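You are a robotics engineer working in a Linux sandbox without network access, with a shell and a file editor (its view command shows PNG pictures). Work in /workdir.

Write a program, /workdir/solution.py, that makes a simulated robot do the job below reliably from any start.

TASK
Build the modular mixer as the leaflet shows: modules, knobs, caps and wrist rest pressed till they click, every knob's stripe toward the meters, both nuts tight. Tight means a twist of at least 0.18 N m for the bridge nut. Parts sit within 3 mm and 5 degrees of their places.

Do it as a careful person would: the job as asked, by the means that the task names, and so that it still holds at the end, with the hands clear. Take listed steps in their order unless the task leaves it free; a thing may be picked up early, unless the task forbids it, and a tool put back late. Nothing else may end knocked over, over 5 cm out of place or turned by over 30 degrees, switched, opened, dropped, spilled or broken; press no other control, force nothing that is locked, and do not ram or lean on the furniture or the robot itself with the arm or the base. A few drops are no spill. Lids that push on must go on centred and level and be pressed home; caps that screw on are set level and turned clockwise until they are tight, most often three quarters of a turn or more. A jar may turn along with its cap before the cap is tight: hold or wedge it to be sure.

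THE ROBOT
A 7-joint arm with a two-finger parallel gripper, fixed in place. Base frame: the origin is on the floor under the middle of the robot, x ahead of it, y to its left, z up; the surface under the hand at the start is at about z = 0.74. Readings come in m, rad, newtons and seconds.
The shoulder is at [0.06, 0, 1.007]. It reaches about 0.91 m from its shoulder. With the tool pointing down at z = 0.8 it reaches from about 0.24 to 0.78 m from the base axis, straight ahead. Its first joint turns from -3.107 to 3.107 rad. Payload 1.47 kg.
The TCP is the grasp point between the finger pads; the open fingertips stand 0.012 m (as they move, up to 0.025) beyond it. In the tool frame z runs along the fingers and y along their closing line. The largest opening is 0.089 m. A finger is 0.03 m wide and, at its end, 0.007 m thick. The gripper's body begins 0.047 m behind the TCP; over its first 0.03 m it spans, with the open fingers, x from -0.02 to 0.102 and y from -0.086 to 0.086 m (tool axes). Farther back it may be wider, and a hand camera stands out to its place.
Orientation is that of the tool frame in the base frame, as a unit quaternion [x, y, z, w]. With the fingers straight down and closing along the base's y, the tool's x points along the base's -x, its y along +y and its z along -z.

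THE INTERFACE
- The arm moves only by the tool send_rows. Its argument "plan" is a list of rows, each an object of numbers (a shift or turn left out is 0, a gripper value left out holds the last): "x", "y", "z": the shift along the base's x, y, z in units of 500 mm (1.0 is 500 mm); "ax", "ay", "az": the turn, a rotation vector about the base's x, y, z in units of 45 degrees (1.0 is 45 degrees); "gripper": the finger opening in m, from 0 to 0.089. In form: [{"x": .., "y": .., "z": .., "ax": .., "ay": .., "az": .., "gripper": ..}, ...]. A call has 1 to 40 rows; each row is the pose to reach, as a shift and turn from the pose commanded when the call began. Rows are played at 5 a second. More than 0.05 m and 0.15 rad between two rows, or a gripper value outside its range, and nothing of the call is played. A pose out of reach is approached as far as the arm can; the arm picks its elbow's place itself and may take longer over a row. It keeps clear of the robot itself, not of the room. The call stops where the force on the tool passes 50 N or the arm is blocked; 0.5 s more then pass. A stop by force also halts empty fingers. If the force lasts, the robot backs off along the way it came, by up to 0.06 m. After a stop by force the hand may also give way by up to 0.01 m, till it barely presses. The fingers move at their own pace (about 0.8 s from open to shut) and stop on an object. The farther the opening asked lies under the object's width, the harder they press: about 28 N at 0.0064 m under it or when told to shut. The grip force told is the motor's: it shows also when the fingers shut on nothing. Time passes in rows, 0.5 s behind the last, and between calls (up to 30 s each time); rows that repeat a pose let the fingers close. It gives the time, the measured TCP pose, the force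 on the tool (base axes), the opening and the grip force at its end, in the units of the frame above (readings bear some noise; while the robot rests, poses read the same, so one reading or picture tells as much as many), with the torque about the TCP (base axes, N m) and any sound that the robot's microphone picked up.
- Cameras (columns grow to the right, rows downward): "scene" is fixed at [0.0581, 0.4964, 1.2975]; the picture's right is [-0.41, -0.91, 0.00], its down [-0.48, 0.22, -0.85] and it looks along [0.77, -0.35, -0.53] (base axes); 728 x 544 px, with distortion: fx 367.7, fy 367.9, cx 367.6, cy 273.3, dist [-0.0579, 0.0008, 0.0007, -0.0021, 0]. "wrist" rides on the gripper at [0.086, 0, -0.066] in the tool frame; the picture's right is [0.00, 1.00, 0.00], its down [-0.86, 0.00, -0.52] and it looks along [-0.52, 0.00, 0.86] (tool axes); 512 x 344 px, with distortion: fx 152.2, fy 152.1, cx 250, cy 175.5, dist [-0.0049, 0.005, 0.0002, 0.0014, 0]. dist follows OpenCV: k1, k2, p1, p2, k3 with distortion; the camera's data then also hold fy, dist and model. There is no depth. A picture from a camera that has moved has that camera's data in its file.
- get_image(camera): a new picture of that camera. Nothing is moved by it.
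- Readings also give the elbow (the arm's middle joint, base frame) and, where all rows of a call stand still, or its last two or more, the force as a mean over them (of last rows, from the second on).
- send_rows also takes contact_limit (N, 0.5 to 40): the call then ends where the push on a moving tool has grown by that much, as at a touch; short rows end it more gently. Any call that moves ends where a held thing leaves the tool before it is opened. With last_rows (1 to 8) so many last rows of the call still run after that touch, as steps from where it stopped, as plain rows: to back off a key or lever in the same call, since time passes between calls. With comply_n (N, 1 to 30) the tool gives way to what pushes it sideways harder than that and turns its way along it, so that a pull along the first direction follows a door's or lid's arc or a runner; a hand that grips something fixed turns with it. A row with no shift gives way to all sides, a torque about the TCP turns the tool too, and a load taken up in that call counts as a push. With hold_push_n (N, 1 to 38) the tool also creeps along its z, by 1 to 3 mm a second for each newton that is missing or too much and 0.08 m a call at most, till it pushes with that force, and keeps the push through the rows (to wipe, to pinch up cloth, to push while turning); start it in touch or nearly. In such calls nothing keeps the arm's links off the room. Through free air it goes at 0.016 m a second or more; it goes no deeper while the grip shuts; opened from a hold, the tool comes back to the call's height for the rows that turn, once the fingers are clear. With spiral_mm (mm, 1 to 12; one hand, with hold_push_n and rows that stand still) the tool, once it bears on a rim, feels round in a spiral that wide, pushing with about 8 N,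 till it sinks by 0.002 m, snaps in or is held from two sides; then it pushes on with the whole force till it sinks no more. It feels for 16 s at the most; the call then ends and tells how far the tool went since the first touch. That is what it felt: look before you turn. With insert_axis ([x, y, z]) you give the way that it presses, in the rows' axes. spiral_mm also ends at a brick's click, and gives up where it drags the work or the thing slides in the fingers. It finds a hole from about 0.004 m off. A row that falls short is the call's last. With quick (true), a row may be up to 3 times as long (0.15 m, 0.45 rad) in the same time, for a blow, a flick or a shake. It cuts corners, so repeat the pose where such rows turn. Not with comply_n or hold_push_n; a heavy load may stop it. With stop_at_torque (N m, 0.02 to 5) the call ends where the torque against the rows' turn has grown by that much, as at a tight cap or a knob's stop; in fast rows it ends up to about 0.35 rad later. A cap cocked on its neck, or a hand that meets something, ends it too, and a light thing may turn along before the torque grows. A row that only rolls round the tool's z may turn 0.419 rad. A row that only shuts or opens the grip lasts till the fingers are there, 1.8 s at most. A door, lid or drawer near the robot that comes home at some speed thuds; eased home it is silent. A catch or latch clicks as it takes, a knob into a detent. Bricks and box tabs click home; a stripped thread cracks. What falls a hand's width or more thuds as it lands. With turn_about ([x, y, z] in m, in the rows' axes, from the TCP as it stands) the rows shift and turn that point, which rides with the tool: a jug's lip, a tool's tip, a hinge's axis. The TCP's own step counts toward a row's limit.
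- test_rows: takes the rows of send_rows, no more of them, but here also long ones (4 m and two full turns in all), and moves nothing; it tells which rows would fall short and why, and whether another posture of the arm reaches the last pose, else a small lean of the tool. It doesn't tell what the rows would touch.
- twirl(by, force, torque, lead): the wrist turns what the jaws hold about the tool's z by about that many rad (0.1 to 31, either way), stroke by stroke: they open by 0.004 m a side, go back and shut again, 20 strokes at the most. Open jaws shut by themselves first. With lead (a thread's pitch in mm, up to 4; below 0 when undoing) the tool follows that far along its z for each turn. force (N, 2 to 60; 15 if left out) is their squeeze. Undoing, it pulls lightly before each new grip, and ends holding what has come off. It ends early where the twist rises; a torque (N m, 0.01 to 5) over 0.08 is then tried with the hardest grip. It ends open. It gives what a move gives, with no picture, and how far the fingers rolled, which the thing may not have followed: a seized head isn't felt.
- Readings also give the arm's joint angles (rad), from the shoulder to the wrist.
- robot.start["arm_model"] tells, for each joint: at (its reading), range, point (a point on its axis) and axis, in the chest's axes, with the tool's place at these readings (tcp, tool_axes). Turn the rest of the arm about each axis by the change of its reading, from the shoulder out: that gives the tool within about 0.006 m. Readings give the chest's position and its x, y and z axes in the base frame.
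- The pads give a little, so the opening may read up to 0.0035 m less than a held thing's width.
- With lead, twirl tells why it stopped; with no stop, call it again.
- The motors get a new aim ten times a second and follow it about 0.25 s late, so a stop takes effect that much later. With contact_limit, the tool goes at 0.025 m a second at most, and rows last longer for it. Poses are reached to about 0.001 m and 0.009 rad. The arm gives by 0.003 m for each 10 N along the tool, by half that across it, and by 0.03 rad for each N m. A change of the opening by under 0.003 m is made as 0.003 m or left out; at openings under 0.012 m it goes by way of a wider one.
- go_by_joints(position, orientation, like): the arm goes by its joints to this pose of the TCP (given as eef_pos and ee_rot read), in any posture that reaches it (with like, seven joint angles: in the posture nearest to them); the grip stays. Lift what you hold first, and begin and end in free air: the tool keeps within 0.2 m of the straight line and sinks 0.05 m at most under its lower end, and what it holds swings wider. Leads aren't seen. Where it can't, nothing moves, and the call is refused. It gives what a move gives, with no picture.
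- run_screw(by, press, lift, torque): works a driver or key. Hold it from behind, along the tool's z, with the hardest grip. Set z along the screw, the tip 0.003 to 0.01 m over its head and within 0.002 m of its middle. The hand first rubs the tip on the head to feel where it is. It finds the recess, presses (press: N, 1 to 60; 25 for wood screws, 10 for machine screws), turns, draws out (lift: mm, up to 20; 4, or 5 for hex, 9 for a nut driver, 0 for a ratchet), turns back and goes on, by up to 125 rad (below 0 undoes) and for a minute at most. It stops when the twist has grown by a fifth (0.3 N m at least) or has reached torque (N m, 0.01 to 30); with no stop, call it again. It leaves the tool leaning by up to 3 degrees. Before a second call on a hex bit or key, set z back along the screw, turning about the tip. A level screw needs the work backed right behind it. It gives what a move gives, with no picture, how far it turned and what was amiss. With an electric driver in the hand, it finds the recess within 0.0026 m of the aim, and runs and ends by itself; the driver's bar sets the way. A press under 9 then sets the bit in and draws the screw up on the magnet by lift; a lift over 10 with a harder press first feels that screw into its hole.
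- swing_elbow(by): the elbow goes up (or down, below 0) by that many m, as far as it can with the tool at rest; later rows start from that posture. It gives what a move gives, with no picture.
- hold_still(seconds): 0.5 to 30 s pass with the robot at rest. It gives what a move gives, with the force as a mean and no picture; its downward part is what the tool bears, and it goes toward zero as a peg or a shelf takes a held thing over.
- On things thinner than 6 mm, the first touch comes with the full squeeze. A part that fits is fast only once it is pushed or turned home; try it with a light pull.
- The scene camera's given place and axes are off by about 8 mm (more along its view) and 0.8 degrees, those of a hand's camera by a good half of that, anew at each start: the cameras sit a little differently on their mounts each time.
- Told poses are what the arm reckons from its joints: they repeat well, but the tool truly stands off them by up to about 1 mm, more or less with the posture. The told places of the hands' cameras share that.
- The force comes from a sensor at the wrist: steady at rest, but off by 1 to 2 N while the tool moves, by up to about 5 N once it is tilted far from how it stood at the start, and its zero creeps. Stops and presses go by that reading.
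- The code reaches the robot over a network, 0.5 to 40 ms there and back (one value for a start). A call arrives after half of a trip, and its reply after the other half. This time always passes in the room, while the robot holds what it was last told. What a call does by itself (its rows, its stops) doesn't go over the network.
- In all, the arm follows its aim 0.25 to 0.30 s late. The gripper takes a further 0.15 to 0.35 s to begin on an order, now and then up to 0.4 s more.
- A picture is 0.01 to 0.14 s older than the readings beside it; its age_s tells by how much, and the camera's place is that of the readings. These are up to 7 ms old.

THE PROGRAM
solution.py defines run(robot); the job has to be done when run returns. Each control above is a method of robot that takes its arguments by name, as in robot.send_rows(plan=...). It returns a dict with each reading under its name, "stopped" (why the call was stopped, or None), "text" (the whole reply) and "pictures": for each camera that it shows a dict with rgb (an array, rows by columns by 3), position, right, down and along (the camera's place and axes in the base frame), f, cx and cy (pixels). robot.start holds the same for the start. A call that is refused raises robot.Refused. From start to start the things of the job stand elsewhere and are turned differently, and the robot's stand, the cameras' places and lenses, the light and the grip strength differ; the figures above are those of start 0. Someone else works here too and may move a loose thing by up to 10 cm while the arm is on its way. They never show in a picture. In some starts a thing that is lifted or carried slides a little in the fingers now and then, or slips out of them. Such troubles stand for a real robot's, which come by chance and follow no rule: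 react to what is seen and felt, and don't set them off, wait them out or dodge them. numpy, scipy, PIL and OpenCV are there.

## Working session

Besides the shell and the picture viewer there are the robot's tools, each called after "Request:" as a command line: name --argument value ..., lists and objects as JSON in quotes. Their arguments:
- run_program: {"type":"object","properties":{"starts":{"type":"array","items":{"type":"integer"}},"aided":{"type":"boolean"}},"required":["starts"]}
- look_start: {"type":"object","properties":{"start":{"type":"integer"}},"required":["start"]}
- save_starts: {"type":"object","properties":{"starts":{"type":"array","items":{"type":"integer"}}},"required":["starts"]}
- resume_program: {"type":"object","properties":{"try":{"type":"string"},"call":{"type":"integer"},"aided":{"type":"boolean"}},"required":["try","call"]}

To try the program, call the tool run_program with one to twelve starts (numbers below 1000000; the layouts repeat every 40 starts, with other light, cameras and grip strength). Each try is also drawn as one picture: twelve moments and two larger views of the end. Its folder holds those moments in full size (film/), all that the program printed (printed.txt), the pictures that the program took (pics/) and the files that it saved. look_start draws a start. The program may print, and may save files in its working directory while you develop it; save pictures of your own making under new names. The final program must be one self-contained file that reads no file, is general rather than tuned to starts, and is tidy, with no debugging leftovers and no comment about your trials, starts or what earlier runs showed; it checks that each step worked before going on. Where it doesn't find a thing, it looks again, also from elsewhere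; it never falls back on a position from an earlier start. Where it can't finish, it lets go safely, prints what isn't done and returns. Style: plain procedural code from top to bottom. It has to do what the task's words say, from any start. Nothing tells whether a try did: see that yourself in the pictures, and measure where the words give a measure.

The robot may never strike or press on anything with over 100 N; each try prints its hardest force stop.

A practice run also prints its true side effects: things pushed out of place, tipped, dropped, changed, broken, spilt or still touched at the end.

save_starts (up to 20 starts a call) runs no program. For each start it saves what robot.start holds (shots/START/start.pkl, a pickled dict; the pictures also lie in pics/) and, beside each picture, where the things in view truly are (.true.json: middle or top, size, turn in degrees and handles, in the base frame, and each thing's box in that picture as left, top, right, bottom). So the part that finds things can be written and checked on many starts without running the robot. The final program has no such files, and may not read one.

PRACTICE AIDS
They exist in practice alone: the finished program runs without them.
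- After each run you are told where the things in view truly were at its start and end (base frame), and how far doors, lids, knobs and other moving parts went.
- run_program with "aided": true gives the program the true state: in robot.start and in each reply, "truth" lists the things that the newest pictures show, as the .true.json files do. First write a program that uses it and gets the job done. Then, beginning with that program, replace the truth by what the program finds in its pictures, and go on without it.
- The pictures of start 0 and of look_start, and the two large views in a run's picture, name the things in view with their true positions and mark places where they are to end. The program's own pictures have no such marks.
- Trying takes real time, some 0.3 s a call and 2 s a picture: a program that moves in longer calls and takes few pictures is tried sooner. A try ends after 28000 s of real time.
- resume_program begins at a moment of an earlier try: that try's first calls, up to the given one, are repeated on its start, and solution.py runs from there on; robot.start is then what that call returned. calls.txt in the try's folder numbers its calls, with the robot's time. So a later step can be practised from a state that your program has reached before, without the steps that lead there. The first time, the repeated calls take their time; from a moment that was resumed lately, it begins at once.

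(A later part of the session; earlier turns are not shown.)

```bash
cd /workdir && cat dev/core_arm.py dev/core_plan.py dev/wrap.py
```

```text
# ---------------------------------------------------------------- the arm

SHOULDER = np.array([0.06, 0.0, 1.007])
WIDE = 0.089


def wrist(position, axis):
    """The wrist's distance from the shoulder, and where the tool's x points when the last joint is at zero."""
    p = position - 0.247 * axis - SHOULDER
    out = p - axis * (p @ axis)
    return np.hypot(np.linalg.norm(out) - 0.076, p @ axis), out / np.linalg.norm(out)


def spin_of(tool):
    out = wrist(tool[:3, 3], tool[:3, 2])[1]
    return np.arctan2(np.cross(tool[:3, 0], out) @ tool[:3, 2], out @ tool[:3, 0])


def tool_at(position, axis, spin):
    axis = axis / np.linalg.norm(axis)
    out = wrist(position, axis)[1]
    x = out * np.cos(spin) + np.cross(out, axis) * np.sin(spin)
    return pose(position, np.column_stack([x, np.cross(axis, x), axis]))


def reachable(tool, spare=0.0):
    stretch = wrist(tool[:3, 3], tool[:3, 2])[0]
    behind_tool = tool[:3, 3] - 0.2 * tool[:3, 2]
    return (0.16 < stretch < 0.644 - spare and abs(spin_of(tool)) < 2.9 - 12 * spare
            and min(np.hypot(*tool[:2, 3]), np.hypot(*behind_tool[:2])) > 0.23 + spare)


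def take_reading(reply):
    state["reply"], state["width"] = reply, reply["width"]
    state["tool"] = pose(reply["eef_pos"] + state["bias"], Rotation.from_quat(reply["ee_rot"]).as_matrix())
    if "heard" in reply["text"]:
        state["heard"] += reply["text"].split("heard")[1].splitlines()[0]
    return reply


def play(poses, opening=None, **limits):
    """Send poses as rows; returns why the arm stopped early, or None."""
    for first in range(0, len(poses), 40):
        rows, aim = [], state["aim"]
        for target in poses[first:first + 40]:
            values = np.r_[(target[:3, 3] - aim[:3, 3]) / 0.5, turn_between(aim, target) / (np.pi / 4)]
            rows.append(dict(zip(("x", "y", "z", "ax", "ay", "az"), values.tolist())))
            if opening is not None:
                rows[-1]["gripper"] = float(opening)
        reply = take_reading(state["robot"].send_rows(plan=rows, **limits))
        stopped = reply["stopped"] or ("out of reach" if "out of reach" in reply["text"] else None)
        astray = np.linalg.norm(state["tool"][:3, 3] - target[:3, 3]) > 0.002
        state["aim"] = state["tool"] if stopped or astray or "hold_push_n" in limits else target
        if stopped:
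            return stopped
    return None


def straight(a, b, step=0.04, turn_step=0.13):
    shift, turn = b[:3, 3] - a[:3, 3], turn_between(a, b)
    count = int(max(np.linalg.norm(shift) / step, np.linalg.norm(turn) / turn_step)) + 1
    return [pose(a[:3, 3] + shift * s, pose(turn=turn * s)[:3, :3] @ a[:3, :3]) for s in np.arange(1, count + 1) / count]


def move(target, opening=None, step=0.04, **limits):
    return play(straight(state["aim"], target, step) + [target], opening, **limits)


def set_grip(opening):
    return play([state["aim"]] * 3, opening)


def settle(target):
    """Reach a pose closely, by aiming off by what is left over."""
    stopped = move(target, step=0.01)
    for _ in range(3):
        shift, turn = target[:3, 3] - state["tool"][:3, 3], turn_between(state["tool"], target)
        if stopped or np.linalg.norm(shift[:2]) < 0.0004 and np.linalg.norm(turn) < 0.003:
            break
        stopped = move(pose(state["aim"][:3, 3] + shift * (0.8, 0.8, 0), pose(turn=turn)[:3, :3] @ state["aim"][:3, :3]))
    return stopped


def polar(tool):
    """A tool pose as azimuth, radius, height, its axis seen from that azimuth, and the last joint's angle."""
    azimuth = heading(tool[:3, 3])
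    return np.r_[azimuth, np.hypot(*tool[:2, 3]), tool[2, 3], tool[:3, 2] @ flat(0, 0, azimuth)[:3, :3], spin_of(tool)]


def from_polar(v):
    turn = flat(0, 0, v[0])[:3, :3]
    return tool_at(turn @ (v[1], 0, v[2]), turn @ v[3:6], v[6])


def sweep(a, b):
    """Poses from one polar pose to another, on an arc round the base."""
    count = 1
    while True:
        poses = [from_polar(v) for v in np.linspace(a, b, count + 1)]
        worst = max(max(np.linalg.norm(p[:3, 3] - q[:3, 3]) / 0.022, np.linalg.norm(turn_between(p, q)) / 0.13)
                    for p, q in zip(poses, poses[1:]))
        if worst < 1 and abs(a[6] - b[6]) < 2 * count:
            return poses
        count = max(count + 1, int(count * min(worst, 4)))


def look():
    """A picture from the hand's camera."""
    shot = make_shot(state["robot"].get_image(camera="wrist")["pictures"]["wrist"], state["width"])
    change = shot["tool"][:3, 3] - state["tool"][:3, 3]
    state["bias"], state["aim"], state["tool"] = state["bias"] + change, shifted(state["aim"], change), shot["tool"]
    return shot


def outward(azimuth, radius, height, tilt, spin=0.0):
    return from_polar(np.array([azimuth, radius, height, np.sin(tilt), 0, -np.cos(tilt), spin]))


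def unwind(target):
    """Go to a pose high over the table in the plain posture: elbow up, last joint near its middle."""
    take_reading(state["robot"].go_by_joints(
        position=(target[:3, 3] - state["bias"]).tolist(), orientation=Rotation.from_matrix(target[:3, :3]).as_quat().tolist(),
        like=[float(heading(target[:3, 3] - SHOULDER)), 0.0, 0.0, 2.0, 0.0, 1.0, -float(spin_of(target))]))
    state["aim"] = state["tool"]


# ---------------------------------------------------------------- room to move

GAP = 0.006
HAND_SKINS = {}


def hand_skin(opening):
    """Points on the fingers, the gripper's body, its camera and the wrist, in the tool frame."""
    key = int(round(opening / MM))
    if key not in HAND_SKINS:
        body = [(-0.025, 0.106, -0.05, 0.05, -0.1, -0.044), (-0.044, 0.044, -0.06, 0.06, -0.16, -0.06),
                (-0.055, 0.055, -0.055, 0.055, -0.31, -0.16)]
        HAND_SKINS[key] = np.vstack([skin(hand_boxes(key * MM)[1:], 0.005), skin(body, 0.011)])
    return HAND_SKINS[key]


def lift_for(tool, points, relief):
    """How far the hand, as these points, and the wrist's joint would have to rise to be above the relief."""
    joint = tool[:3, 3] - 0.247 * tool[:3, 2] - 0.076 * wrist(tool[:3, 3], tool[:3, 2])[1]
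    return rise(np.vstack([apply(tool, points), joint + 0.055 * (np.array(circle(8) + [0 * UP]) - UP)]), relief).max()


def fits(tool, opening, relief):
    return reachable(tool, 0.009) and lift_for(tool, hand_skin(opening), relief) < -0.0015


def ground(spare=0.0, without=None):
    """The relief of the parts, widened by so much, and of the tall things."""
    return np.maximum(cv2.dilate(heights(without), disc(spare)), state["tall"])


def travel(target, opening=None):
    """Up, across and down onto the target. A held part is kept low, just clear of what it passes."""
    part, start = held(), state["aim"]
    points = hand_skin(state["width"] if opening is None else opening)
    if part:
        points = np.vstack([points, apply(part["grip"], MODELS[part["kind"]]["skin"])])
    relief, spare = (ground(0.01), 0.012) if part else (ground(0.016), 0.025)
    ways = []
    for radius in (1.0, 0.62, 0.5, 0.4):
        stops = [polar(t) for t in (start, start, target, target)]
        stops[1][1], stops[2][1] = min(stops[1][1], radius), min(stops[2][1], radius)
        way = [start] + [p for a, b in zip(stops, stops[1:]) if np.any(a != b) for p in sweep(a, b)[1:]]
        level = np.array([p[2, 3] for p in way])
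        needed = level + spare + np.array([lift_for(p, points, relief) for p in way])
        needed = ndimage.maximum_filter1d(needed if part else np.maximum(needed, level), 5, mode="nearest")
        needed[[0, -1]] = np.maximum(needed, level)[[0, -1]]
        apart = np.abs(np.subtract.outer(np.arange(len(way)), np.arange(len(way))))
        way = [shifted(p, UP * up) for p, up in zip(way, np.max(needed - 0.018 * apart, 1) - level)]
        ways.append((max(p[2, 3] for p in way) + 0.001 * len(way) + 0.1 * sum(not reachable(p) for p in way), way))
    way = min(ways, key=lambda w: w[0])[1]
    rows = straight(start, way[0], 0.02 if part else 0.04) + way + way[-1:] + straight(way[-1], target, 0.02 if part else 0.04)
    return play(rows + [target], opening)


def over(tool, opening, least):
    """The pose straight above this one from which the hand, opened so far, is clear of everything."""
    return shifted(tool, UP * max(least, lift_for(tool, hand_skin(opening), ground(0.004)) + 0.012))


# ---------------------------------------------------------------- how to take a part and where to put it

STEEPEST = np.cos(np.radians(57))
LET_GO_TILTS = {"module": (0,), "bridge": (0, 36), "rest": (0, 42), "knob": (0, 15, 28), "cap": (0, 15, 28), "nut": (0, 15, 25)}


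def underside(place):
    """The part's own axis that points down."""
    down = -place[2, :3]
    return np.sign(down) * (np.abs(down) == np.abs(down).max())


def grips(kind, place, relief, pitches):
    """Ways to pinch a part where it lies, the best first: each a cost, the part's pose in the hand and its width."""
    found, down, roomy = [], underside(place), cv2.dilate(relief, disc(0.004))
    for centre, axis, width, depths, drawback in MODELS[kind]["pinches"]:
        for pitch in np.radians(pitches) if abs(axis @ down) < 0.1 else ():
            z = down * np.cos(pitch) + np.cross(axis, down) * np.sin(pitch)
            for y in (axis, -axis):
                for depth in depths:
                    hand = pose(centre + z * (depth - fingertip(width)), np.column_stack([np.cross(y, z), y, z]))
                    tool = place @ hand
                    if -tool[2, 2] > STEEPEST and fits(tool, width + 2 * GAP, relief):
                        cost = (drawback + 0.5 * pitch ** 2 + 70 * (depths[0] - depth) + 0.02 * spin_of(tool) ** 2
                                + 0.3 * (not fits(tool, width + 2 * GAP, roomy)))
                        found.append({"cost": cost, "grip": inverse(hand), "width": width, "drawback": drawback})
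    return sorted(found, key=lambda g: g["cost"])


def free_seats(thing):
    """The free seats on the frame that this part belongs on, in each turn that it may have there."""
    taken = [t["seat"][:3, 3] for t in things if "seat" in t]
    turns = {"cap": 2, "rest": 2, "nut": 12}.get(thing["kind"], 1)
    return [seat @ pose(turn=UP * 2 * np.pi * i / turns) for kind, colour, seat in SEATS for i in range(turns)
            if kind == thing["kind"] and thing["colour"] in (None, colour) and not any(np.allclose(seat[:3, 3], t) for t in taken)]


def plan_mounting(thing, place, relief):
    """A grip with which an upright part goes from this pose straight onto a seat, or None."""
    if place[2, 2] < 0.8:
        return None
    plans, at_seat = [], ground(without=thing)
    for grip in [g for g in grips(thing["kind"], place, relief, (0,)) if g["drawback"] < 0.5][:40]:
        for seat in free_seats(thing):
            tool = things[0]["pose"] @ seat @ inverse(grip["grip"])
            cost = grip["cost"] + 0.03 * spin_of(tool) ** 2 + 0.02 * abs(spin_of(tool) - spin_of(place @ inverse(grip["grip"])))
            if thing["kind"] == "knob":
                cost += 0.15 * (1 - grip["grip"][0, 1]) + 0.3 * abs(grip["grip"][1, 1])
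            plans.append((cost, tool, dict(grip, seat=seat)))
    return next((plan for _, tool, plan in sorted(plans, key=lambda p: p[0]) if fits(tool, plan["width"] + 0.008, at_seat)), None)


def laid(kind, place, down):
    """The part turned the shortest way till this side of it is down, and lowered onto the table."""
    now = place[:3, :3] @ down / np.linalg.norm(down)
    axis = np.cross(now, -UP)
    turn = pose(turn=axis / max(np.linalg.norm(axis), 1e-9) * np.arccos(np.clip(-now[2], -1, 1)))
    place = pose(place[:3, 3], turn[:3, :3] @ place[:3, :3])
    return shifted(place, UP * (TABLE - apply(place, MODELS[kind]["corners"])[:, 2].min()))


def turn_overs(thing, place, relief):
    """Ways to turn a part a quarter turn toward upright: a grip, the side to let go on, the side that it ends on."""
    kind, down = thing["kind"], underside(place)
    sides = np.array(SIDES[:1] if down[2] < 0.5 else SIDES[2:], float)
    ways = []
    for grip in grips(kind, place, relief, (0, 20, -20, 30, -30, 38, -38, 45, -45, 52, -52)):
        for side in sides:
            for tilt in np.radians(LET_GO_TILTS[kind]):
                lean = side * np.cos(tilt) + down * np.sin(tilt)
                tool = laid(kind, place, lean) @ inverse(grip["grip"])
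                if -tool[2, 2] > STEEPEST and apply(tool, hand_skin(grip["width"] + 0.008))[:, 2].min() > TABLE + 0.0015:
                    ways.append(dict(grip, cost=grip["cost"] + tilt ** 2 + 1 + tool[2, 2], lean=lean, side=side))
    return sorted(ways, key=lambda w: w["cost"])


def landings(thing, way):
    """Poses on a free part of the table at which the hand can let go of the part, the nearest first."""
    kind, shape = thing["kind"], MODELS[thing["kind"]]
    relief = ground(0.004, thing)
    free = ndimage.distance_transform_edt(state["top"] & (relief == 0)) * CELL
    lying = laid(kind, thing["pose"], way["lean"])
    centre = apply(lying, shape["middle"])
    places = cells_at(0)[::12, ::12][free[::12, ::12] > 0.04]
    radii = np.hypot(*places[:, :2].T)
    costs = np.linalg.norm(places - centre, axis=1) + 2 * np.maximum(np.abs(radii - 0.5) - 0.12, 0)
    yaws = np.radians(np.arange(-180, 180, 20))
    for index in np.argsort(costs[:, None] + 0.03 * np.abs(yaws), None)[:5000]:
        spot, yaw = places[index // len(yaws)], yaws[index % len(yaws)]
        place = flat(*spot[:2], yaw, 0) @ shifted(lying, -centre * (1, 1, 0))
        if free[cell_of(apply(place, shape["skin"][::3]))].min() > 0.024:
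            tool = place @ inverse(way["grip"])
            if fits(tool, way["width"] + 2 * GAP, relief) and abs(spin_of(tool)) < 2.5:
                yield place


def plan_next(thing, quick=False):
    """What to do with a part: mount it, else turn it over, else move it to where one of these can be done."""
    kind, place, relief = thing["kind"], thing["pose"], ground()
    plan = plan_mounting(thing, place, relief)
    if plan or quick:
        return plan
    side = np.array(max(RESTS_ON[kind] + SIDES, key=lambda d: np.dot(d, -place[2, :3]) + 0.01 * (d in RESTS_ON[kind])), float)
    moves = [dict(g, lean=side, side=side) for g in grips(kind, place, relief, (0, 12, -12, 24, -24, 36, -36, 48, -48))]
    fallback = None
    for ways in ([] if upright(thing) else turn_overs(thing, place, relief), moves):
        for way in ways[:12]:
            for landing in islice(landings(thing, way), 0, 24, 4):
                thing["pose"] = laid(kind, landing, way["side"])
                ahead = ground()
                good = plan_mounting(thing, thing["pose"], ahead) if upright(thing) else turn_overs(thing, thing["pose"], ahead)
                thing["pose"] = place
                fallback = fallback or dict(way, landing=landing)
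                if good:
                    return dict(way, landing=landing)
        if fallback:
            return fallback
    return None


# ======================= development wrapper =======================
import pickle, time, traceback, zlib, copy
DEV = {'n': 0, 'truth': [], 'snaps': [], 'pic': 0}
def note(*a):
    with open('log.txt', 'a') as f: print(*a, file=f)
def desc(T):
    if T is None: return 'None'
    e = Rotation.from_matrix(T[:3, :3]).as_euler('ZYX', degrees=True)
    return '(%.1f %.1f %.1f|%.1f %.1f %.1f)' % (*(T[:3, 3] * 1000), *e)
def nm(t): return '%s%d.%s' % (t['kind'], [i for i, u in enumerate(things) if u is t][0] if any(u is t for u in things) else -1, t.get('colour'))
def vs_truth(t, P=None):
    P = t['pose'] if P is None else P
    if P is None: return ''
    m = apply(P, MODELS[t['kind']]['middle']); c = [u for u in DEV['truth'] if t['kind'] in u['name']]
    if not c: return ''
    u = min(c, key=lambda u: np.linalg.norm(np.array(u['centre']) - m)); d = (m - u['centre']) * 1e3
    if np.linalg.norm(d) > 30: return ''
    return 'ERR[%.1f %.1f %.1f|%.1f] tilt %s %s' % (*d, np.degrees(wrap(heading(P[:, 0]) - np.radians(u['yaw']))), u['tilt'], u['name'][:4])
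SKIP = ('time_s', 'eef_pos', 'ee_rot', 'wrist_force', 'ft_torque', 'width', 'finger_force', 'joint angles', 'elbow', 'chest position', 'chest axes', 'mean force', 'stops so far', 'truth')
class Spy:
    def __init__(s, r): s.r = r; s.start = r.start; s.Refused = r.Refused
    def __getattr__(s, name):
        def call(**kw):
            r = getattr(s.r, name)(**kw); DEV['n'] += 1
            tr = r.get('truth')
            if tr: DEV['truth'] = tr['things'] if isinstance(tr, dict) else tr
            if name == 'get_image': return r
            extra = [l[:200 if name != 'twirl' else 400].replace('the force on the tool changed by as much as was asked', 'TOUCH').replace('the commanded pose is now the measured one', '') for l in r['text'].split('\n') if l.split(':')[0] not in SKIP and l.strip() and l[0] not in ' {[}]']
            k = {a: b for a, b in kw.items() if a not in ('plan', 'insert_axis', 'position', 'orientation', 'like')}
            note('  #%d %s%s t%.0f p[%.1f %.1f %.1f] F[%.1f %.1f %.1f] Tz%.2f w%.1f g%.0f j7 %.2f' % (DEV['n'], len(kw['plan']) if 'plan' in kw else name, k or '', r['time_s'], *(np.array(r['eef_pos']) * 1e3), *r['wrist_force'], r['ft_torque'][2], r['width'] * 1e3, r['finger_force'], r['joint angles'][6]), *extra)
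            return r
        return call
def spy(name, after=None, before=None):
    f = globals()[name]
    def g(*a, **k):
        x = before(*a, **k) if before else None
        t0 = time.process_time(); r = f(*a, **k); DEV['dt'] = time.process_time() - t0
        if after: after(r, x, *a, **k)
        return r
    globals()[name] = g
def snap(r, x):
    r['n'] = DEV['n']; DEV['last'] = r
    with open('snaps.pkl', 'ab') as f:
        pickle.dump({'n': DEV['n'], 'shot': {k: v for k, v in r.items() if k != 'rgb'}, 'png': cv2.imencode('.png', np.uint8(r['rgb']))[1], 'things': copy.deepcopy(things), 'mount': state['mount'], 'table': state.get('table'), 'truth': DEV['truth']}, f)
def checkpoint(*a):
    d = {'state': {k: v for k, v in state.items() if k not in ('robot', 'reply')}, 'things': things, 'n': DEV['n']}
    open('ck%04d.z' % DEV['n'], 'wb').write(zlib.compress(pickle.dumps(d), 1))
def plan_note(r, x, t, quick=False):
    if quick: return
    if not r: note('PLAN none', nm(t)); return
    T = t['pose'] @ inverse(r['grip'])
    note('PLAN', nm(t), 'cost %.2f w%.0f' % (r['cost'], r['width'] * 1e3), 'tilt %.0f spin %.1f' % (np.degrees(np.arccos(min(1, -T[2, 2]))), spin_of(T)), 'seat ' + desc(r['seat']) if 'seat' in r else 'land %s side %s' % (desc(r['landing']), np.round(r['side'], 1)), '%.1fs' % DEV['dt'])
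def all_things(r, x, *a):
    note('FOUND %.0fs mount %s' % (DEV['dt'], desc(state['mount'])), 'missing', [nm(t) for t in missing()])
    for t, old in zip(things, x):
        if t['pose'] is not None and (old or DEV.get('all')): note('    ', nm(t), desc(t['pose']), vs_truth(t))
spy('look', snap)
spy('advance', None, lambda t: (checkpoint(), note('ADVANCE', nm(t), 'tries', t['tries'], 'call', DEV['n'])))
spy('recover', None, lambda: missing() and (checkpoint(), note('RECOVER', [nm(t) for t in missing()], 'call', DEV['n'])))
spy('plan_next', plan_note)
spy('hunt', all_things, lambda s: [t['pose'] is None or t['kind'] == 'frame' for t in things])
spy('lose', None, lambda t: (note('LOSE', nm(t), desc(t['pose']), 'call', DEV['n'], 'by', [f.name for f in traceback.extract_stack()[-7:-2] if f.name not in ('g', '<lambda>')]), DEV.setdefault('lost', []).append(t['kind'][:3] + str(DEV['n']))))
spy('fitted', lambda r, x, *a: DEV.update(merit=r['merit']))
spy('confirm', lambda r, x, t, *a: note('confirm @%d' % DEV['n'], nm(t), r, '%.2f' % DEV['merit'], desc(t['pose']), '' if not r else 'moved %.1f' % (1e3 * np.linalg.norm(middle(t) - x)), vs_truth(t)), lambda t, *a: middle(t))
spy('inspect', lambda r, x, t: r and note('inspect', nm(t), desc(t['pose']), vs_truth(t)))
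spy('see_grip', lambda r, x, t, s: note('grip @%d' % DEV['n'], nm(t), '%.2f' % r, 'change', desc(pose((t['grip'] - x)[:3, 3], (t['grip'] @ inverse(x))[:3, :3])), vs_truth(t, s['tool'] @ t['grip'])), lambda t, s: t['grip'].copy())
spy('fit_lying', lambda r, x, t, s, *a: t is things[0] and len(s) == 1 and note('frame @%d %.2f' % (DEV['n'], r), desc(inverse(x) @ t['pose']), vs_truth(t)), lambda t, *a: t['pose'].copy())
spy('above_seat', lambda r, x, *a: (DEV.get('ab') != DEV['n'] and note('      above %.1f' % (r * 1e3)), DEV.update(ab=DEV['n'])))
spy('press', lambda r, x, t, s: (note('PRESS', nm(t), r, state['heard']), r or DEV.setdefault('miss', []).append(t['kind'][:3] + str(DEV['n']))))
spy('line_up', lambda r, x, t, s: note('lined', r, '' if not r else desc(inverse(things[0]['pose'] @ s) @ state['tool'] @ t['grip'])))
for extra in DEV_EXTRA: exec(extra)
real_run, real_first = run, first_look
def first_look():
    if not RESUME: return real_first()
    d = pickle.loads(zlib.decompress(open(RESUME, 'rb').read()))
    state.update(d['state']); things[:] = d['things']; DEV['n'] = d['n']
if RESUME: unwind_real = unwind; unwind = lambda t: unwind_real(t) if 'top' in state else None
def run(robot):
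    t0 = time.time()
    try: real_run(Spy(robot))
    except Exception: note(traceback.format_exc()); print(traceback.format_exc()[-900:])
    print('calls', DEV['n'], 'lost', *DEV.get('lost', []), 'miss', *DEV.get('miss', []), 'real %.0f' % (time.time() - t0))
```

```bash
cd /workdir && cat dev/core_job.py
```

```text
# ---------------------------------------------------------------- looking

def view(point, distance, spin=None):
    """A picture of a point from about this far in front of the fingers, with the hand as upright as its reach allows."""
    spin = np.clip(spin_of(state["aim"]), -1.5, 1.5) if spin is None else spin
    part, relief, choices = held(), ground(0.01), []
    points = hand_skin(state["width"] if part else WIDE)
    if part:
        points = np.vstack([points, apply(part["grip"], MODELS[part["kind"]]["skin"])])
    for tilt in (0, 0.2, 0.4, 0.6, 0.8):
        for turn in (0, 0.6, -0.6, 1.3, -1.3):
            for side in (0.045, 0.0, 0.09):
                tool = outward(heading(point), np.hypot(*point[:2]), point[2], tilt, np.clip(spin + turn, -2.4, 2.4))
                tool = tool @ pose((-side, 0, -distance))
                up = max(0, lift_for(tool, points, relief) + 0.02)
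                tool = shifted(tool, UP * up)
                choices.append((tilt + 0.3 * abs(turn) + 4 * abs(side - 0.045) + 12 * up + 9 * (not reachable(tool, 0.012)), tool))
    travel(min(choices, key=lambda c: c[0])[1], None if part else WIDE)
    return look()


def survey():
    """Pictures of the whole table from high up, in a fan that goes each way till the table ends."""
    first, shots = state["azimuth"], []
    for way in (1, -1):
        for i in range(way < 0, 7):
            azimuth = first + 0.42 * way * i
            if shots:
                ray = np.array([outward(azimuth, r, TABLE, 0)[:3, 3] for r in np.arange(0.35, 0.75, 0.01)])
                bare = [visible(s, ray) & (oddness(sample(tint_of(s), project(s, ray))) < 1) for s in shots]
                if i > 1 and np.sum(np.any(bare, 0)) < 3:
                    break
            for radius, tilt in ((0.38, 0.35), (0.56, 0.6))[::1 - 2 * (i % 2)]:
                target = outward(azimuth, radius, 0.96, tilt)
                travel(target, None if held() else WIDE)
                shots.append(look())
            if "table" not in state:
                state["table"] = table_colour(shots)
    return shots


def first_look():
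    """Survey the table, find the frame and with it the camera's true place on the hand, then find the parts."""
    frame, shots = things[0], survey()
    state["table"] = table_colour(shots)
    for shot in shots:
        shot.pop("tint", None)
    map_table(shots)
    guesses, close, fits_found = outlines(shots, 45, 233, 244, 9), [], []
    state["tall"] *= np.linalg.norm(cells_at(0)[..., :2] - guesses[0][:2], axis=2) > 0.22
    state["tall"] = np.minimum(state["tall"], np.where(np.linalg.norm(cells_at(0)[..., :2], axis=2) < 0.72, 0.06, 1))
    for x, y, yaw in guesses:
        if not close or np.hypot(x - centre[0], y - centre[1]) > 0.08:
            centre = np.array([x, y, TABLE + 0.045])
            close = [view(centre, 0.115, spin) for spin in (-2.2, -0.75, 0.75, 2.2)]
        for quarter in range(4):
            frame["pose"], state["mount"] = flat(x, y, yaw + quarter * np.pi / 2), np.eye(4)
            fits_found.append((calibrate(frame, close), frame["pose"], state["mount"]))
        match, frame["pose"], state["mount"] = max(fits_found, key=lambda f: f[0])
        if match > 0.68 and len(fits_found) > 4:
            break
    if match < 0.5:
        raise RuntimeError("the frame isn't found")
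    shots += close
    refine(frame, shots, ON_TABLE, mount=True)
    state["tall"] *= 0
    find_long(shots)
    map_table(shots)
    hunt(shots)


def find_frame(shots):
    frame, trials = things[0], []
    for x, y, yaw in outlines(shots, 45, 233, 244, 6):
        for quarter in range(4):
            put(frame, flat(x, y, yaw + quarter * np.pi / 2))
            trials.append((fit_lying(frame, nearest(shots, middle(frame), 3) or shots, 0.016, 0.04), frame["pose"]))
    match, place = max(trials, key=lambda t: t[0], default=(0, None))
    put(frame, place if match > 0.5 else None)


def hunt(shots):
    """Find what is missing in these pictures, and in closer ones of whatever they leave unexplained."""
    looked = []
    for _ in range(4):
        if things[0]["pose"] is None:
            find_frame(shots)
        if things[0]["pose"] is not None:
            find(shots)
        places = [p for p in strange_places(shots) if all(np.linalg.norm(p - q) > 0.05 for q in looked)] if missing() else []
        if not places:
            return
        looked.append(places[0])
        shots = shots + [view(places[0], 0.12, spin) for spin in (-1.0, 1.0)]


def lose(thing):
    state["last seen"] = middle(thing)
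    put(thing, None)


def recover():
    """Find the missing parts again: first round the place where one was last seen, then on the whole table."""
    point = state.pop("last seen", None)
    if missing() and point is not None:
        state["unsure"] = True
        hunt([view(np.r_[point[:2], TABLE + 0.03], 0.13, spin) for spin in (-1.9, 0, 1.9)])
    if missing():
        shots = survey()
        for shot in shots:
            notice(shot)
        hunt(shots)
        for thing in missing():
            thing["tries"] += 4


def notice(shot):
    """Forget the places of loose parts that this picture shows to be gone."""
    for thing in known()[1:]:
        if "seat" not in thing and "grip" not in thing and thing["pose"][2, 3] < TABLE + 0.04 and gone(thing, shot):
            lose(thing)


def confirm(thing, shots, allowed):
    """Fit a loose part anew in close pictures; if it isn't within so much of where it was, it counts as lost."""
    before = middle(thing)
    kind, place = thing["kind"], thing["pose"]
    put(thing, None)
    trial = fitted(kind, place, shots, 0.006, 0.1 if kind in SMALL else 0.04)
    put(thing, trial["pose"])
    if trial["merit"] < 0.45 or np.linalg.norm(middle(thing) - before) > allowed:
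        lose(thing)
    for shot in shots:
        notice(shot)
    return thing["pose"] is not None


def inspect(thing):
    """Take a close look at a loose part: where it is, which side is down and, for a module, which one it is."""
    kind = thing["kind"]
    shots = [view(middle(thing), 0.07 if kind in SMALL else 0.1)]
    if not confirm(thing, shots, 0.008):
        return False
    if kind in SMALL:
        (x, y, _), floor = middle(thing), apply(thing["pose"], MODELS[kind]["corners"])[:, 2].min()
        put(thing, None)
        trial = best_face(kind, x, y, floor, shots, RESTS_ON[kind])
        if not upright(trial):
            spin = spin_of(state["aim"])
            shots.append(view(middle(trial), 0.07, spin - 2.6 * np.sign(spin + 1e-6)))
            trial = best_face(kind, x, y, floor, shots, RESTS_ON[kind])
        put(thing, trial["pose"])
    if kind == "module":
        names = [name for name in BAYS if all(t["colour"] != name for t in things if "seat" in t)]
        thing["colour"] = module_name(thing, shots, names) if upright(thing) else None
    return True


def see_grip(thing, shot):
    """Measure how a part sits in the fingers."""
    small = thing["kind"] in SMALL
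    search(thing, [shot], {0: 0.004 if small else 0.012, 1: 0.0025, 4: 0.1 if small else 0.06})
    match = refine(thing, [shot], (0.003, 0.002, 0.0007, 0.02, 0.05, 0.02))
    if thing["kind"] == "knob":
        angle, plain = stripe(thing, [shot])
        if plain > 0.15:
            thing["grip"] = thing["grip"] @ pose(turn=UP * angle)
    return match


# ---------------------------------------------------------------- handling

def still_held(thing):
    """Whether the part is still between the fingers; if it isn't, the hand opens and the part counts as lost."""
    thing["pose"] = state["tool"] @ thing["grip"]
    if state["reply"]["finger_force"] > 10 and abs(state["width"] - thing["width"]) < 0.005:
        return True
    del thing["grip"]
    lose(thing)
    set_grip(thing["width"] + 2 * GAP)
    move(shifted(state["aim"], UP * 0.05))
    return False


def pick(thing, plan):
    """Look once more from just above, then go down and pinch the part. Returns whether it is held."""
    opening = plan["width"] + 2 * GAP
    wide = min(opening + 0.035, WIDE)
    if travel(over(thing["pose"] @ inverse(plan["grip"]), wide, 0.035), wide) or not confirm(thing, [look()], 0.004):
        return False
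    tool = thing["pose"] @ inverse(plan["grip"])
    if missing() or lift_for(tool, hand_skin(opening - 0.002), ground()) > 0.0005 and not fits(tool, opening, ground(without=thing)):
        return False
    start = over(tool, opening, 0.015)
    move(shifted(tool, UP * max(state["aim"][2, 3] - tool[2, 3], 0.015)), opening)
    stopped = settle(start) or move(shifted(state["aim"], tool[:3, 3] - start[:3, 3]), step=0.005, contact_limit=6)
    if stopped and state["tool"][2, 3] - tool[2, 3] > 0.003:
        move(start)
        return False
    set_grip(0.0)
    reached = inverse(state["tool"]) @ thing["pose"]
    thing["grip"], thing["width"] = shifted(plan["grip"], (reached - plan["grip"])[:3, 3] * (1, 0, 1)), plan["width"]
    return still_held(thing)


def let_go(thing):
    """Open the fingers a little and draw back along them."""
    thing["pose"] = state["tool"] @ thing.pop("grip")
    set_grip(state["width"] + 0.009)
    back = state["aim"] if abs(state["aim"][2, 1]) < 0.3 else state["aim"] @ pose((0, 0, -0.025))
    play(straight(state["aim"], back, 0.006) + straight(back, shifted(back, UP * 0.04), 0.015))


def put_down(thing, plan):
    """Carry the held part to its landing on the table and let go of it there."""
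    travel(shifted(plan["landing"], UP * 0.014) @ inverse(thing["grip"]))
    if not still_held(thing):
        return
    see_grip(thing, look())
    tool = plan["landing"] @ inverse(thing["grip"])
    tool = shifted(tool, UP * max(0, TABLE + 0.003 - apply(tool, hand_skin(state["width"] + 0.009))[:, 2].min()))
    move(shifted(tool, UP * 0.012))
    move(shifted(tool, -UP * 0.002), step=0.002, contact_limit=3)
    if still_held(thing):
        let_go(thing)
        put(thing, laid(thing["kind"], thing["pose"], plan["side"]))


def put_aside(thing):
    """Put the held part down upright on the nearest free place."""
    way = {"grip": thing["grip"], "width": thing["width"], "lean": -UP, "side": -UP}
    landing = next(landings(thing, way), None)
    if landing is None:
        raise RuntimeError("there is no room to put the %s down" % thing["kind"])
    put_down(thing, dict(way, landing=landing))


def above_seat(thing, seat):
    return (state["tool"] @ thing["grip"] - things[0]["pose"] @ seat)[2, 3]


def line_up(thing, seat):
    """Bring the held part just above its seat, measuring both in one picture. Returns whether it is there."""
    frame, clear = things[0], FITTING[thing["kind"]][0]
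    for _ in range(4):
        hover = shifted(frame["pose"] @ seat, UP * (clear + 0.006)) @ inverse(thing["grip"])
        if np.linalg.norm(hover[:3, 3] - state["aim"][:3, 3]) > 0.02:
            travel(hover)
        else:
            move(hover, step=0.01)
        if not still_held(thing):
            return False
        shot, before = look(), middle(frame)
        if fit_lying(frame, [shot], 0.003, 0.01) < 0.4 or np.linalg.norm(middle(frame) - before) > 0.004:
            lose(frame)
            find_frame([shot])
            if frame["pose"] is None:
                recover()
            if frame["pose"] is None:
                raise RuntimeError("the frame isn't found")
            continue
        match = see_grip(thing, shot)
        tool = frame["pose"] @ seat @ inverse(thing["grip"])
        if match < 0.3 or not reachable(tool) or lift_for(tool, hand_skin(state["width"] + 0.004), ground()) > 0.002:
            return False
        if np.linalg.norm(turn_between(tool, hover)) < 0.1 and np.linalg.norm((tool - hover)[:2, 3]) < 0.004:
            return not settle(shifted(tool, UP * clear)) and still_held(thing)
    return False


def press(thing, seat):
    """Lower the held part onto its seat and press it home. Returns whether it got there."""
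    clear, free, forces = FITTING[thing["kind"]]
    state["heard"] = ""
    move(shifted(state["aim"], -UP * (clear + 0.002)), step=0.002, contact_limit=3)
    if above_seat(thing, seat) > free and still_held(thing):
        play([state["aim"]] * 6, hold_push_n=8, insert_axis=[0, 0, -1])
    if above_seat(thing, seat) > free and "grip" in thing and still_held(thing):
        play([state["aim"]] * 6, hold_push_n=forces[0] if forces else 8, spiral_mm=3, insert_axis=[0, 0, -1])
    for force in forces:
        if "grip" in thing and still_held(thing) and "snap" not in state["heard"] and above_seat(thing, seat) < free:
            play([state["aim"]] * 6, hold_push_n=force, insert_axis=[0, 0, -1])
    if "grip" not in thing or not still_held(thing):
        return False
    return "snap" in state["heard"] if forces else above_seat(thing, seat) < free


def turn_knob(knob, tool):
    """Turn a mounted knob till its stripe points to the meters; the tool pose is the one that it was let go at."""
    for _ in range(4):
        move(shifted(tool, UP * 0.04), 0.06)
        shot = look()
        fit_lying(things[0], [shot], 0.001, 0)
        trial = fitted("knob", knob["pose"], [shot], 0.001, 0)
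        error = wrap(heading(trial["pose"][:, 0]) - heading(knob["pose"][:, 0]))
        if abs(error) < np.radians(2.8):
            return
        move(shifted(tool, UP * 0.025), 0.028)
        settle(shifted(tool, UP * 0.02))
        move(shifted(state["aim"], -UP * 0.019), step=0.005, contact_limit=6)
        set_grip(0.0)
        move(pose(state["aim"][:3, 3], pose(turn=-UP * error)[:3, :3] @ state["aim"][:3, :3]))
        set_grip(0.028)
        move(shifted(state["aim"], UP * 0.025))


def tighten(nut):
    """Screw the nut down that the fingers hold on its stud. Returns whether it came tight."""
    del nut["grip"]
    for _ in range(8):
        reply = take_reading(state["robot"].twirl(by=20, force=15, torque=0.28, lead=1.0))
        state["aim"] = state["tool"]
        if reply["stopped"] or "tight" in reply["text"]:
            return True
    return False


def mount(thing, seat):
    """Put the held part on its seat, or else put it aside."""
    for _ in range(3):
        if not line_up(thing, seat):
            break
        if press(thing, seat):
            tool = state["tool"]
            if thing["kind"] == "nut":
                tighten(thing)
                move(shifted(state["aim"], UP * 0.04))
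            else:
                let_go(thing)
            thing["seat"], thing["pose"] = seat, things[0]["pose"] @ seat
            if thing["kind"] == "knob":
                turn_knob(thing, tool)
            return
        if "grip" not in thing:
            return
        move(shifted(state["tool"], UP * (FITTING[thing["kind"]][0] + 0.01 - above_seat(thing, seat))), step=0.004)
    if "grip" in thing and still_held(thing):
        put_aside(thing)


def advance(thing):
    """Take one part one step on: mount it, turn it over, or move it to where the hand gets at it better."""
    thing["tries"] += 1
    if not inspect(thing) or missing():
        return
    plan = plan_next(thing)
    if plan and pick(thing, plan):
        if "seat" in plan:
            mount(thing, plan["seat"])
        else:
            put_down(thing, plan)


def build():
    first_look()
    for kind in ("module", "knob", "cap", "bridge", "rest", "nut"):
        while True:
            recover()
            left = [t for t in things if t["kind"] == kind and "seat" not in t and t["tries"] < PATIENCE]
            if not left:
                break
            if things[0]["pose"] is None:
                raise RuntimeError("the frame isn't found")
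            left = [t for t in left if t["pose"] is not None]
            if left:
                advance(min(left, key=lambda t: 0.3 * t["tries"] + (not plan_next(t, quick=True)) + 0.5 * (not upright(t))
                            + np.linalg.norm(middle(t) - middle(things[0]))))


def run(robot):
    state.clear()
    state.update(robot=robot, bias=np.zeros(3), heard="", mount=np.eye(4), tall=np.zeros(GRID, np.float32))
    things[:] = [{"kind": kind, "colour": None if kind in ("frame", "module") else colour, "pose": None, "tries": 0}
                 for kind, colour, _ in [("frame", None, None)] + SEATS]
    take_reading(robot.start)
    state["aim"], state["azimuth"] = state["tool"], heading(state["tool"][:3, 3])
    try:
        unwind(outward(state["azimuth"], 0.45, 1.0, 0.3))
        build()
    except (RuntimeError, robot.Refused) as reason:
        print("Stopped:", reason)
    finish()


def finish():
    travel(outward(heading(state["aim"][:3, 3]), 0.45, 1.0, 0.3), WIDE)
    left = [" ".join(filter(None, (t["colour"], t["kind"]))) for t in things[1:] if "seat" not in t]
    print("Not mounted: " + ", ".join(left) if left else "The mixer is built.")
```

```bash
cd /workdir && cat dev/lg.sh dev/sm.sh dev/sn.py dev/crop.py dev/rel.py dev/sub.py dev/p1.py dev/devtools.py; ls runs | tail -30; du -sh runs; df -h /workdir | tail -1; nproc
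```

```text
#!/bin/sh
# lg.sh RUN from to : compact log between call numbers
awk -v a=${2:-0} -v b=${3:-99999} '{ if (match($0,/^  #[0-9]+/)) n=substr($0,4,RLENGTH-3)+0; if (n>=a && n<=b) print }' /workdir/runs/$1/log.txt | sed -e 's/ joints allow a turn about the tool.s z of: \[[^]]*\]//' -e 's/; the commanded pose now lies.*//' -e "s/'contact_limit': /cl/; s/'hold_push_n': /hp/; s/ j7 [-0-9.]*//; s/^ *//" | cut -c1-${4:-200}
#!/bin/sh
# sm.sh RUN : events only
grep -vE '^  #|^confirm @[0-9]+ [a-zA-Z0-9.]+ True|^frame @|^grip @|^inspect|^      above|^lined True|^     ' /workdir/runs/$1/log.txt | grep -vE '^PRESS.*True|^ADVANCE.*tries 0|^PLAN.*seat' | cut -c1-${2:-170}
FILES=['core_all.py','devtools.py']
exec(open('/workdir/dev/load.py').read())
import zlib
def snaps(run):
    out={}
    with open('/workdir/runs/%s/snaps.pkl'%run,'rb') as f:
        while True:
            try: d=pickle.load(f)
            except EOFError: break
            out[d['n']]=d
    return out
def shot_of(d):
    s=dict(d['shot']); s['rgb']=np.float32(cv2.imdecode(d['png'],1)); s.pop('tint',None); return s
def restore(d):
    import copy
    things[:]=copy.deepcopy(d['things']); state['mount']=d['mount']
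    if d['table'] is not None: state['table']=d['table']
    return shot_of(d)
def ck(run,n):
    f=max((g for g in glob.glob('/workdir/runs/%s/ck*.z'%run) if int(g[-6:-2])<=n),default=None) or min(glob.glob('/workdir/runs/%s/ck*.z'%run))
    d=pickle.loads(zlib.decompress(open(f,'rb').read())); state.update(d['state']); things[:]=d['things']; return f
def pic(d,scale=2,marks=True):
    s=restore(d); im=overlay(s,things if marks else [],scale); cv2.putText(im,str(d['n']),(5,20),0,0.7,(0,255,255),2); return im
if __name__=='__main__' and len(sys.argv)>2 and sys.argv[0].endswith('sn.py'):
    ims=[]; S={}
    sc=float(sys.argv[1])
    for a in sys.argv[2:]:
        if '_' in a: S=snaps(a); continue
        n=min(S,key=lambda k:abs(k-int(a.rstrip('r')))); ims.append(pic(S[n],sc,not a.endswith('r')))
    tile(ims,1 if len(ims)==1 else 2 if len(ims)<=4 or sc>1.1 else 3)
exec(open('/workdir/dev/sn.py').read())
# crop.py scale half RUN n[:thing index] ...
sc,half=float(sys.argv[1]),int(sys.argv[2]); ims=[]
for a in sys.argv[3:]:
    if '_' in a: S=snaps(a); continue
    raw=a.endswith('r'); a=a.rstrip('r'); n=min(S,key=lambda k:abs(k-int(a.split(':')[0]))); s=restore(S[n])
    t=things[int(a.split(':')[1])] if ':' in a else held()
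    u=project(s,apply(place_in(t,s),MODELS[t['kind']]['middle'])); im=overlay(s,[] if raw else [t],sc)
    im=cv2.getRectSubPix(im,(int(2*half*sc),)*2,tuple(map(float,(u+.5)*sc))); cv2.putText(im,str(n),(5,20),0,0.7,(0,255,255),2); ims.append(im)
tile(ims,max(1,1290//ims[0].shape[1]))
exec(open('/workdir/dev/sn.py').read())
ims=[]
for a in sys.argv[1:]:
    run,n=a.split(':'); ck(run,int(n)); g=ground()
    im=cv2.applyColorMap(np.uint8(np.clip(np.sqrt(g/0.3),0,1)*255),cv2.COLORMAP_JET); im[~state['top']&(g==0)]=0
    im=im[::-1,::-1][30:570,50:850].copy(); cv2.putText(im,a,(5,20),0,0.7,(255,255,255),2)
    for t in things:
        if t['pose'] is not None and 'seat' not in t and t['kind']!='frame':
            i,j=cell_of(middle(t)); cv2.putText(im,t['kind'][0]+str([k for k,u in enumerate(things) if u is t][0]),(int(999-j-50+6),int(649-i-30)),0,0.45,(255,255,255),1)
    ims.append(cv2.resize(im,None,fx=0.8,fy=0.8,interpolation=cv2.INTER_AREA))
tile(ims,2)
def sub(f,a,b,c=1):
    f='/workdir/dev/'+f; s=open(f).read(); assert a in s,(f,a); assert c!=1 or s.count(a)==1,('many',f,a); open(f,'w').write(s.replace(a,b))
FILES=['core_all.py','devtools.py','data.py']
exec(open('/workdir/dev/load.py').read())
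M=pickle.load(open('/workdir/dev/mounts.pkl','rb')); FR=pickle.load(open('/workdir/dev/frames.pkl','rb'))
for k in map(int,sys.argv[1:]):
    shots,tr=load(k); state['mount']=M[k]
    things[:] = [{"kind": kind, "colour": None if kind in ("frame", "module") else colour, "pose": None, "tries": 0} for kind, colour, _ in [("frame", None, None)] + SEATS]
    things[0]['pose']=FR[k]['pose']; state['table']=table_colour(shots[:8]); map_table(shots); t0=time.time()
    find_long(shots); map_table(shots); find(shots); print(k,'missing',[t['kind'] for t in missing()],'%.0f s'%(time.time()-t0),np.round(strange_places(shots),2).tolist())
    for t in known()[1:]:
        t0=time.time(); r=plan_next(t)
        if not r: print('  ',t['kind'],desc(t['pose']),'NONE %.1f'%(time.time()-t0)); continue
        T=t['pose']@inverse(r['grip'])
        if 'seat' not in r: print('  ',t['kind'],desc(t['pose']),'cost %.2f w%.0f tilt %.0f spin %.1f'%(r['cost'],r['width']*1e3,np.degrees(np.arccos(min(1,-T[2,2]))),spin_of(T)),'land',desc(r['landing']),np.round(r['side'],1),'%.1f'%(time.time()-t0))
import pickle,glob,sys,time
def overlay(shot,ths,scale=3,crop=None):
    im=cv2.resize((255*(np.clip(shot['rgb'],0,255)/255)**0.7).astype(np.uint8)[...,::-1],None,fx=scale,fy=scale,interpolation=cv2.INTER_CUBIC).copy()
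    allu=[]
    for t in ths:
        if t.get('pose') is None: continue
        P,_=edge_points(t,shot)
        if not len(P): continue
        u=(project(shot,P)+0.5)*scale-0.5; allu.append(u)
        for a in u: cv2.circle(im,(int(a[0]*16),int(a[1]*16)),14,(0,255,0) if 'grip' not in t else (255,0,255),-1,cv2.LINE_AA,4)
    if crop and allu:
        u=np.vstack(allu); c=(u.min(0)+u.max(0))/2
        im=cv2.getRectSubPix(im,crop,(float(c[0]),float(c[1])))
    return im
def tile(ims,cols,name='t.png'):
    h=max(i.shape[0] for i in ims); w=max(i.shape[1] for i in ims)
    ims=[cv2.copyMakeBorder(i,0,h-i.shape[0],0,w-i.shape[1],0) for i in ims]
    while len(ims)%cols: ims.append(np.zeros_like(ims[0]))
    cv2.imwrite('/workdir/v/'+name,np.vstack([np.hstack(ims[i:i+cols]) for i in range(0,len(ims),cols)]))
def desc(T):
    e=Rotation.from_matrix(T[:3,:3]).as_euler('ZYX',degrees=True)
    return '(%.1f %.1f %.1f | %.1f %.1f %.1f)'%(*(T[:3,3]*1000),*e)
np.set_printoptions(precision=4,suppress=True,linewidth=200)
def edge_report(pairs,radius=1.2,minn=15):
    # pairs: (thing, shot); solves each straight edge's offset in the part's frame
    G={}
    for t,s in pairs:
        P,gain,st=edge_profiles(t,s,4)
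        if not len(P): continue
        off,w=edge_shifts(st,radius); T=place_in(t,s); Pl=apply(inverse(T),P); gl=gain@T[:3,:3]
        E=MODELS[t['kind']]['edges']
        for p,g,o,ww in zip(Pl,gl,off,w):
            dd=np.linalg.norm(E[:,:3]-p,axis=1); i=dd.argmin()
            if dd[i]>1e-6:
                c=MODELS[t['kind']]['cones']; c=c[np.argmin(np.hypot(c[:,0]-p[0],c[:,1]-p[1]))]
                r=np.r_[p[:2]-c[:2],0]; r/=np.linalg.norm(r)
                G.setdefault(('cone',round(c[0]*1e3),round(c[1]*1e3),'hi' if p[2]>(c[2]+c[4])/2 else 'lo'),[]).append(([g[0],g[1],g@r],o,ww)); continue
            d=E[i,3:6]; k=np.abs(d).argmax()
            if t['kind'] in('knob','nut') and abs(p[:2]@d[:2])<1e-6:
                r=np.r_[p[:2],0]; rr=np.linalg.norm(r)
                G.setdefault(('ring r,z',round(rr*1e3,1),round(p[2]*1e3,1)),[]).append(([g@r/rr,g[2]],o,ww)); continue
            if abs(d[k])<0.999: continue
            ax=[j for j in range(3) if j!=k]
            G.setdefault(('xyz'[ax[0]]+'xyz'[ax[1]],round(p[ax[0]]*1e3,1),round(p[ax[1]]*1e3,1)),[]).append((g[ax],o,ww))
    for k in sorted(G,key=str):
        if len(G[k])<minn: continue
        A=np.array([a for a,_,_ in G[k]])*1e-3; b=np.array([a for _,a,_ in G[k]]); w=np.array([a for _,_,a in G[k]]); x=np.zeros(A.shape[1])
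        for it in range(8):
            W=w/(1+((b-A@x)/0.6)**2); x=np.linalg.solve(A.T@(A*W[:,None])+0.5*np.eye(len(x)),A.T@(W*b))
        print(*k,'n',len(b),'w %.2f'%w.mean(),'off',np.round(x,2),'mad %.2f -> %.2f'%(np.median(np.abs(b)),np.median(np.abs(b-A@x))))
009_start6
010_start6
011_start0
011_start16
011_start19
011_start35
011_start6
011_start9
012_start0
012_start16
012_start19
012_start35
012_start63
012_start71
012_start9
012_start94
013_start16
013_start6
014_start0
014_start1
014_start19
014_start2
014_start3
014_start35
014_start4
014_start5
014_start63
014_start71
014_start9
014_start94
2.2G	runs
/dev/vda        252G  3.8G   78G   5% /
2
```

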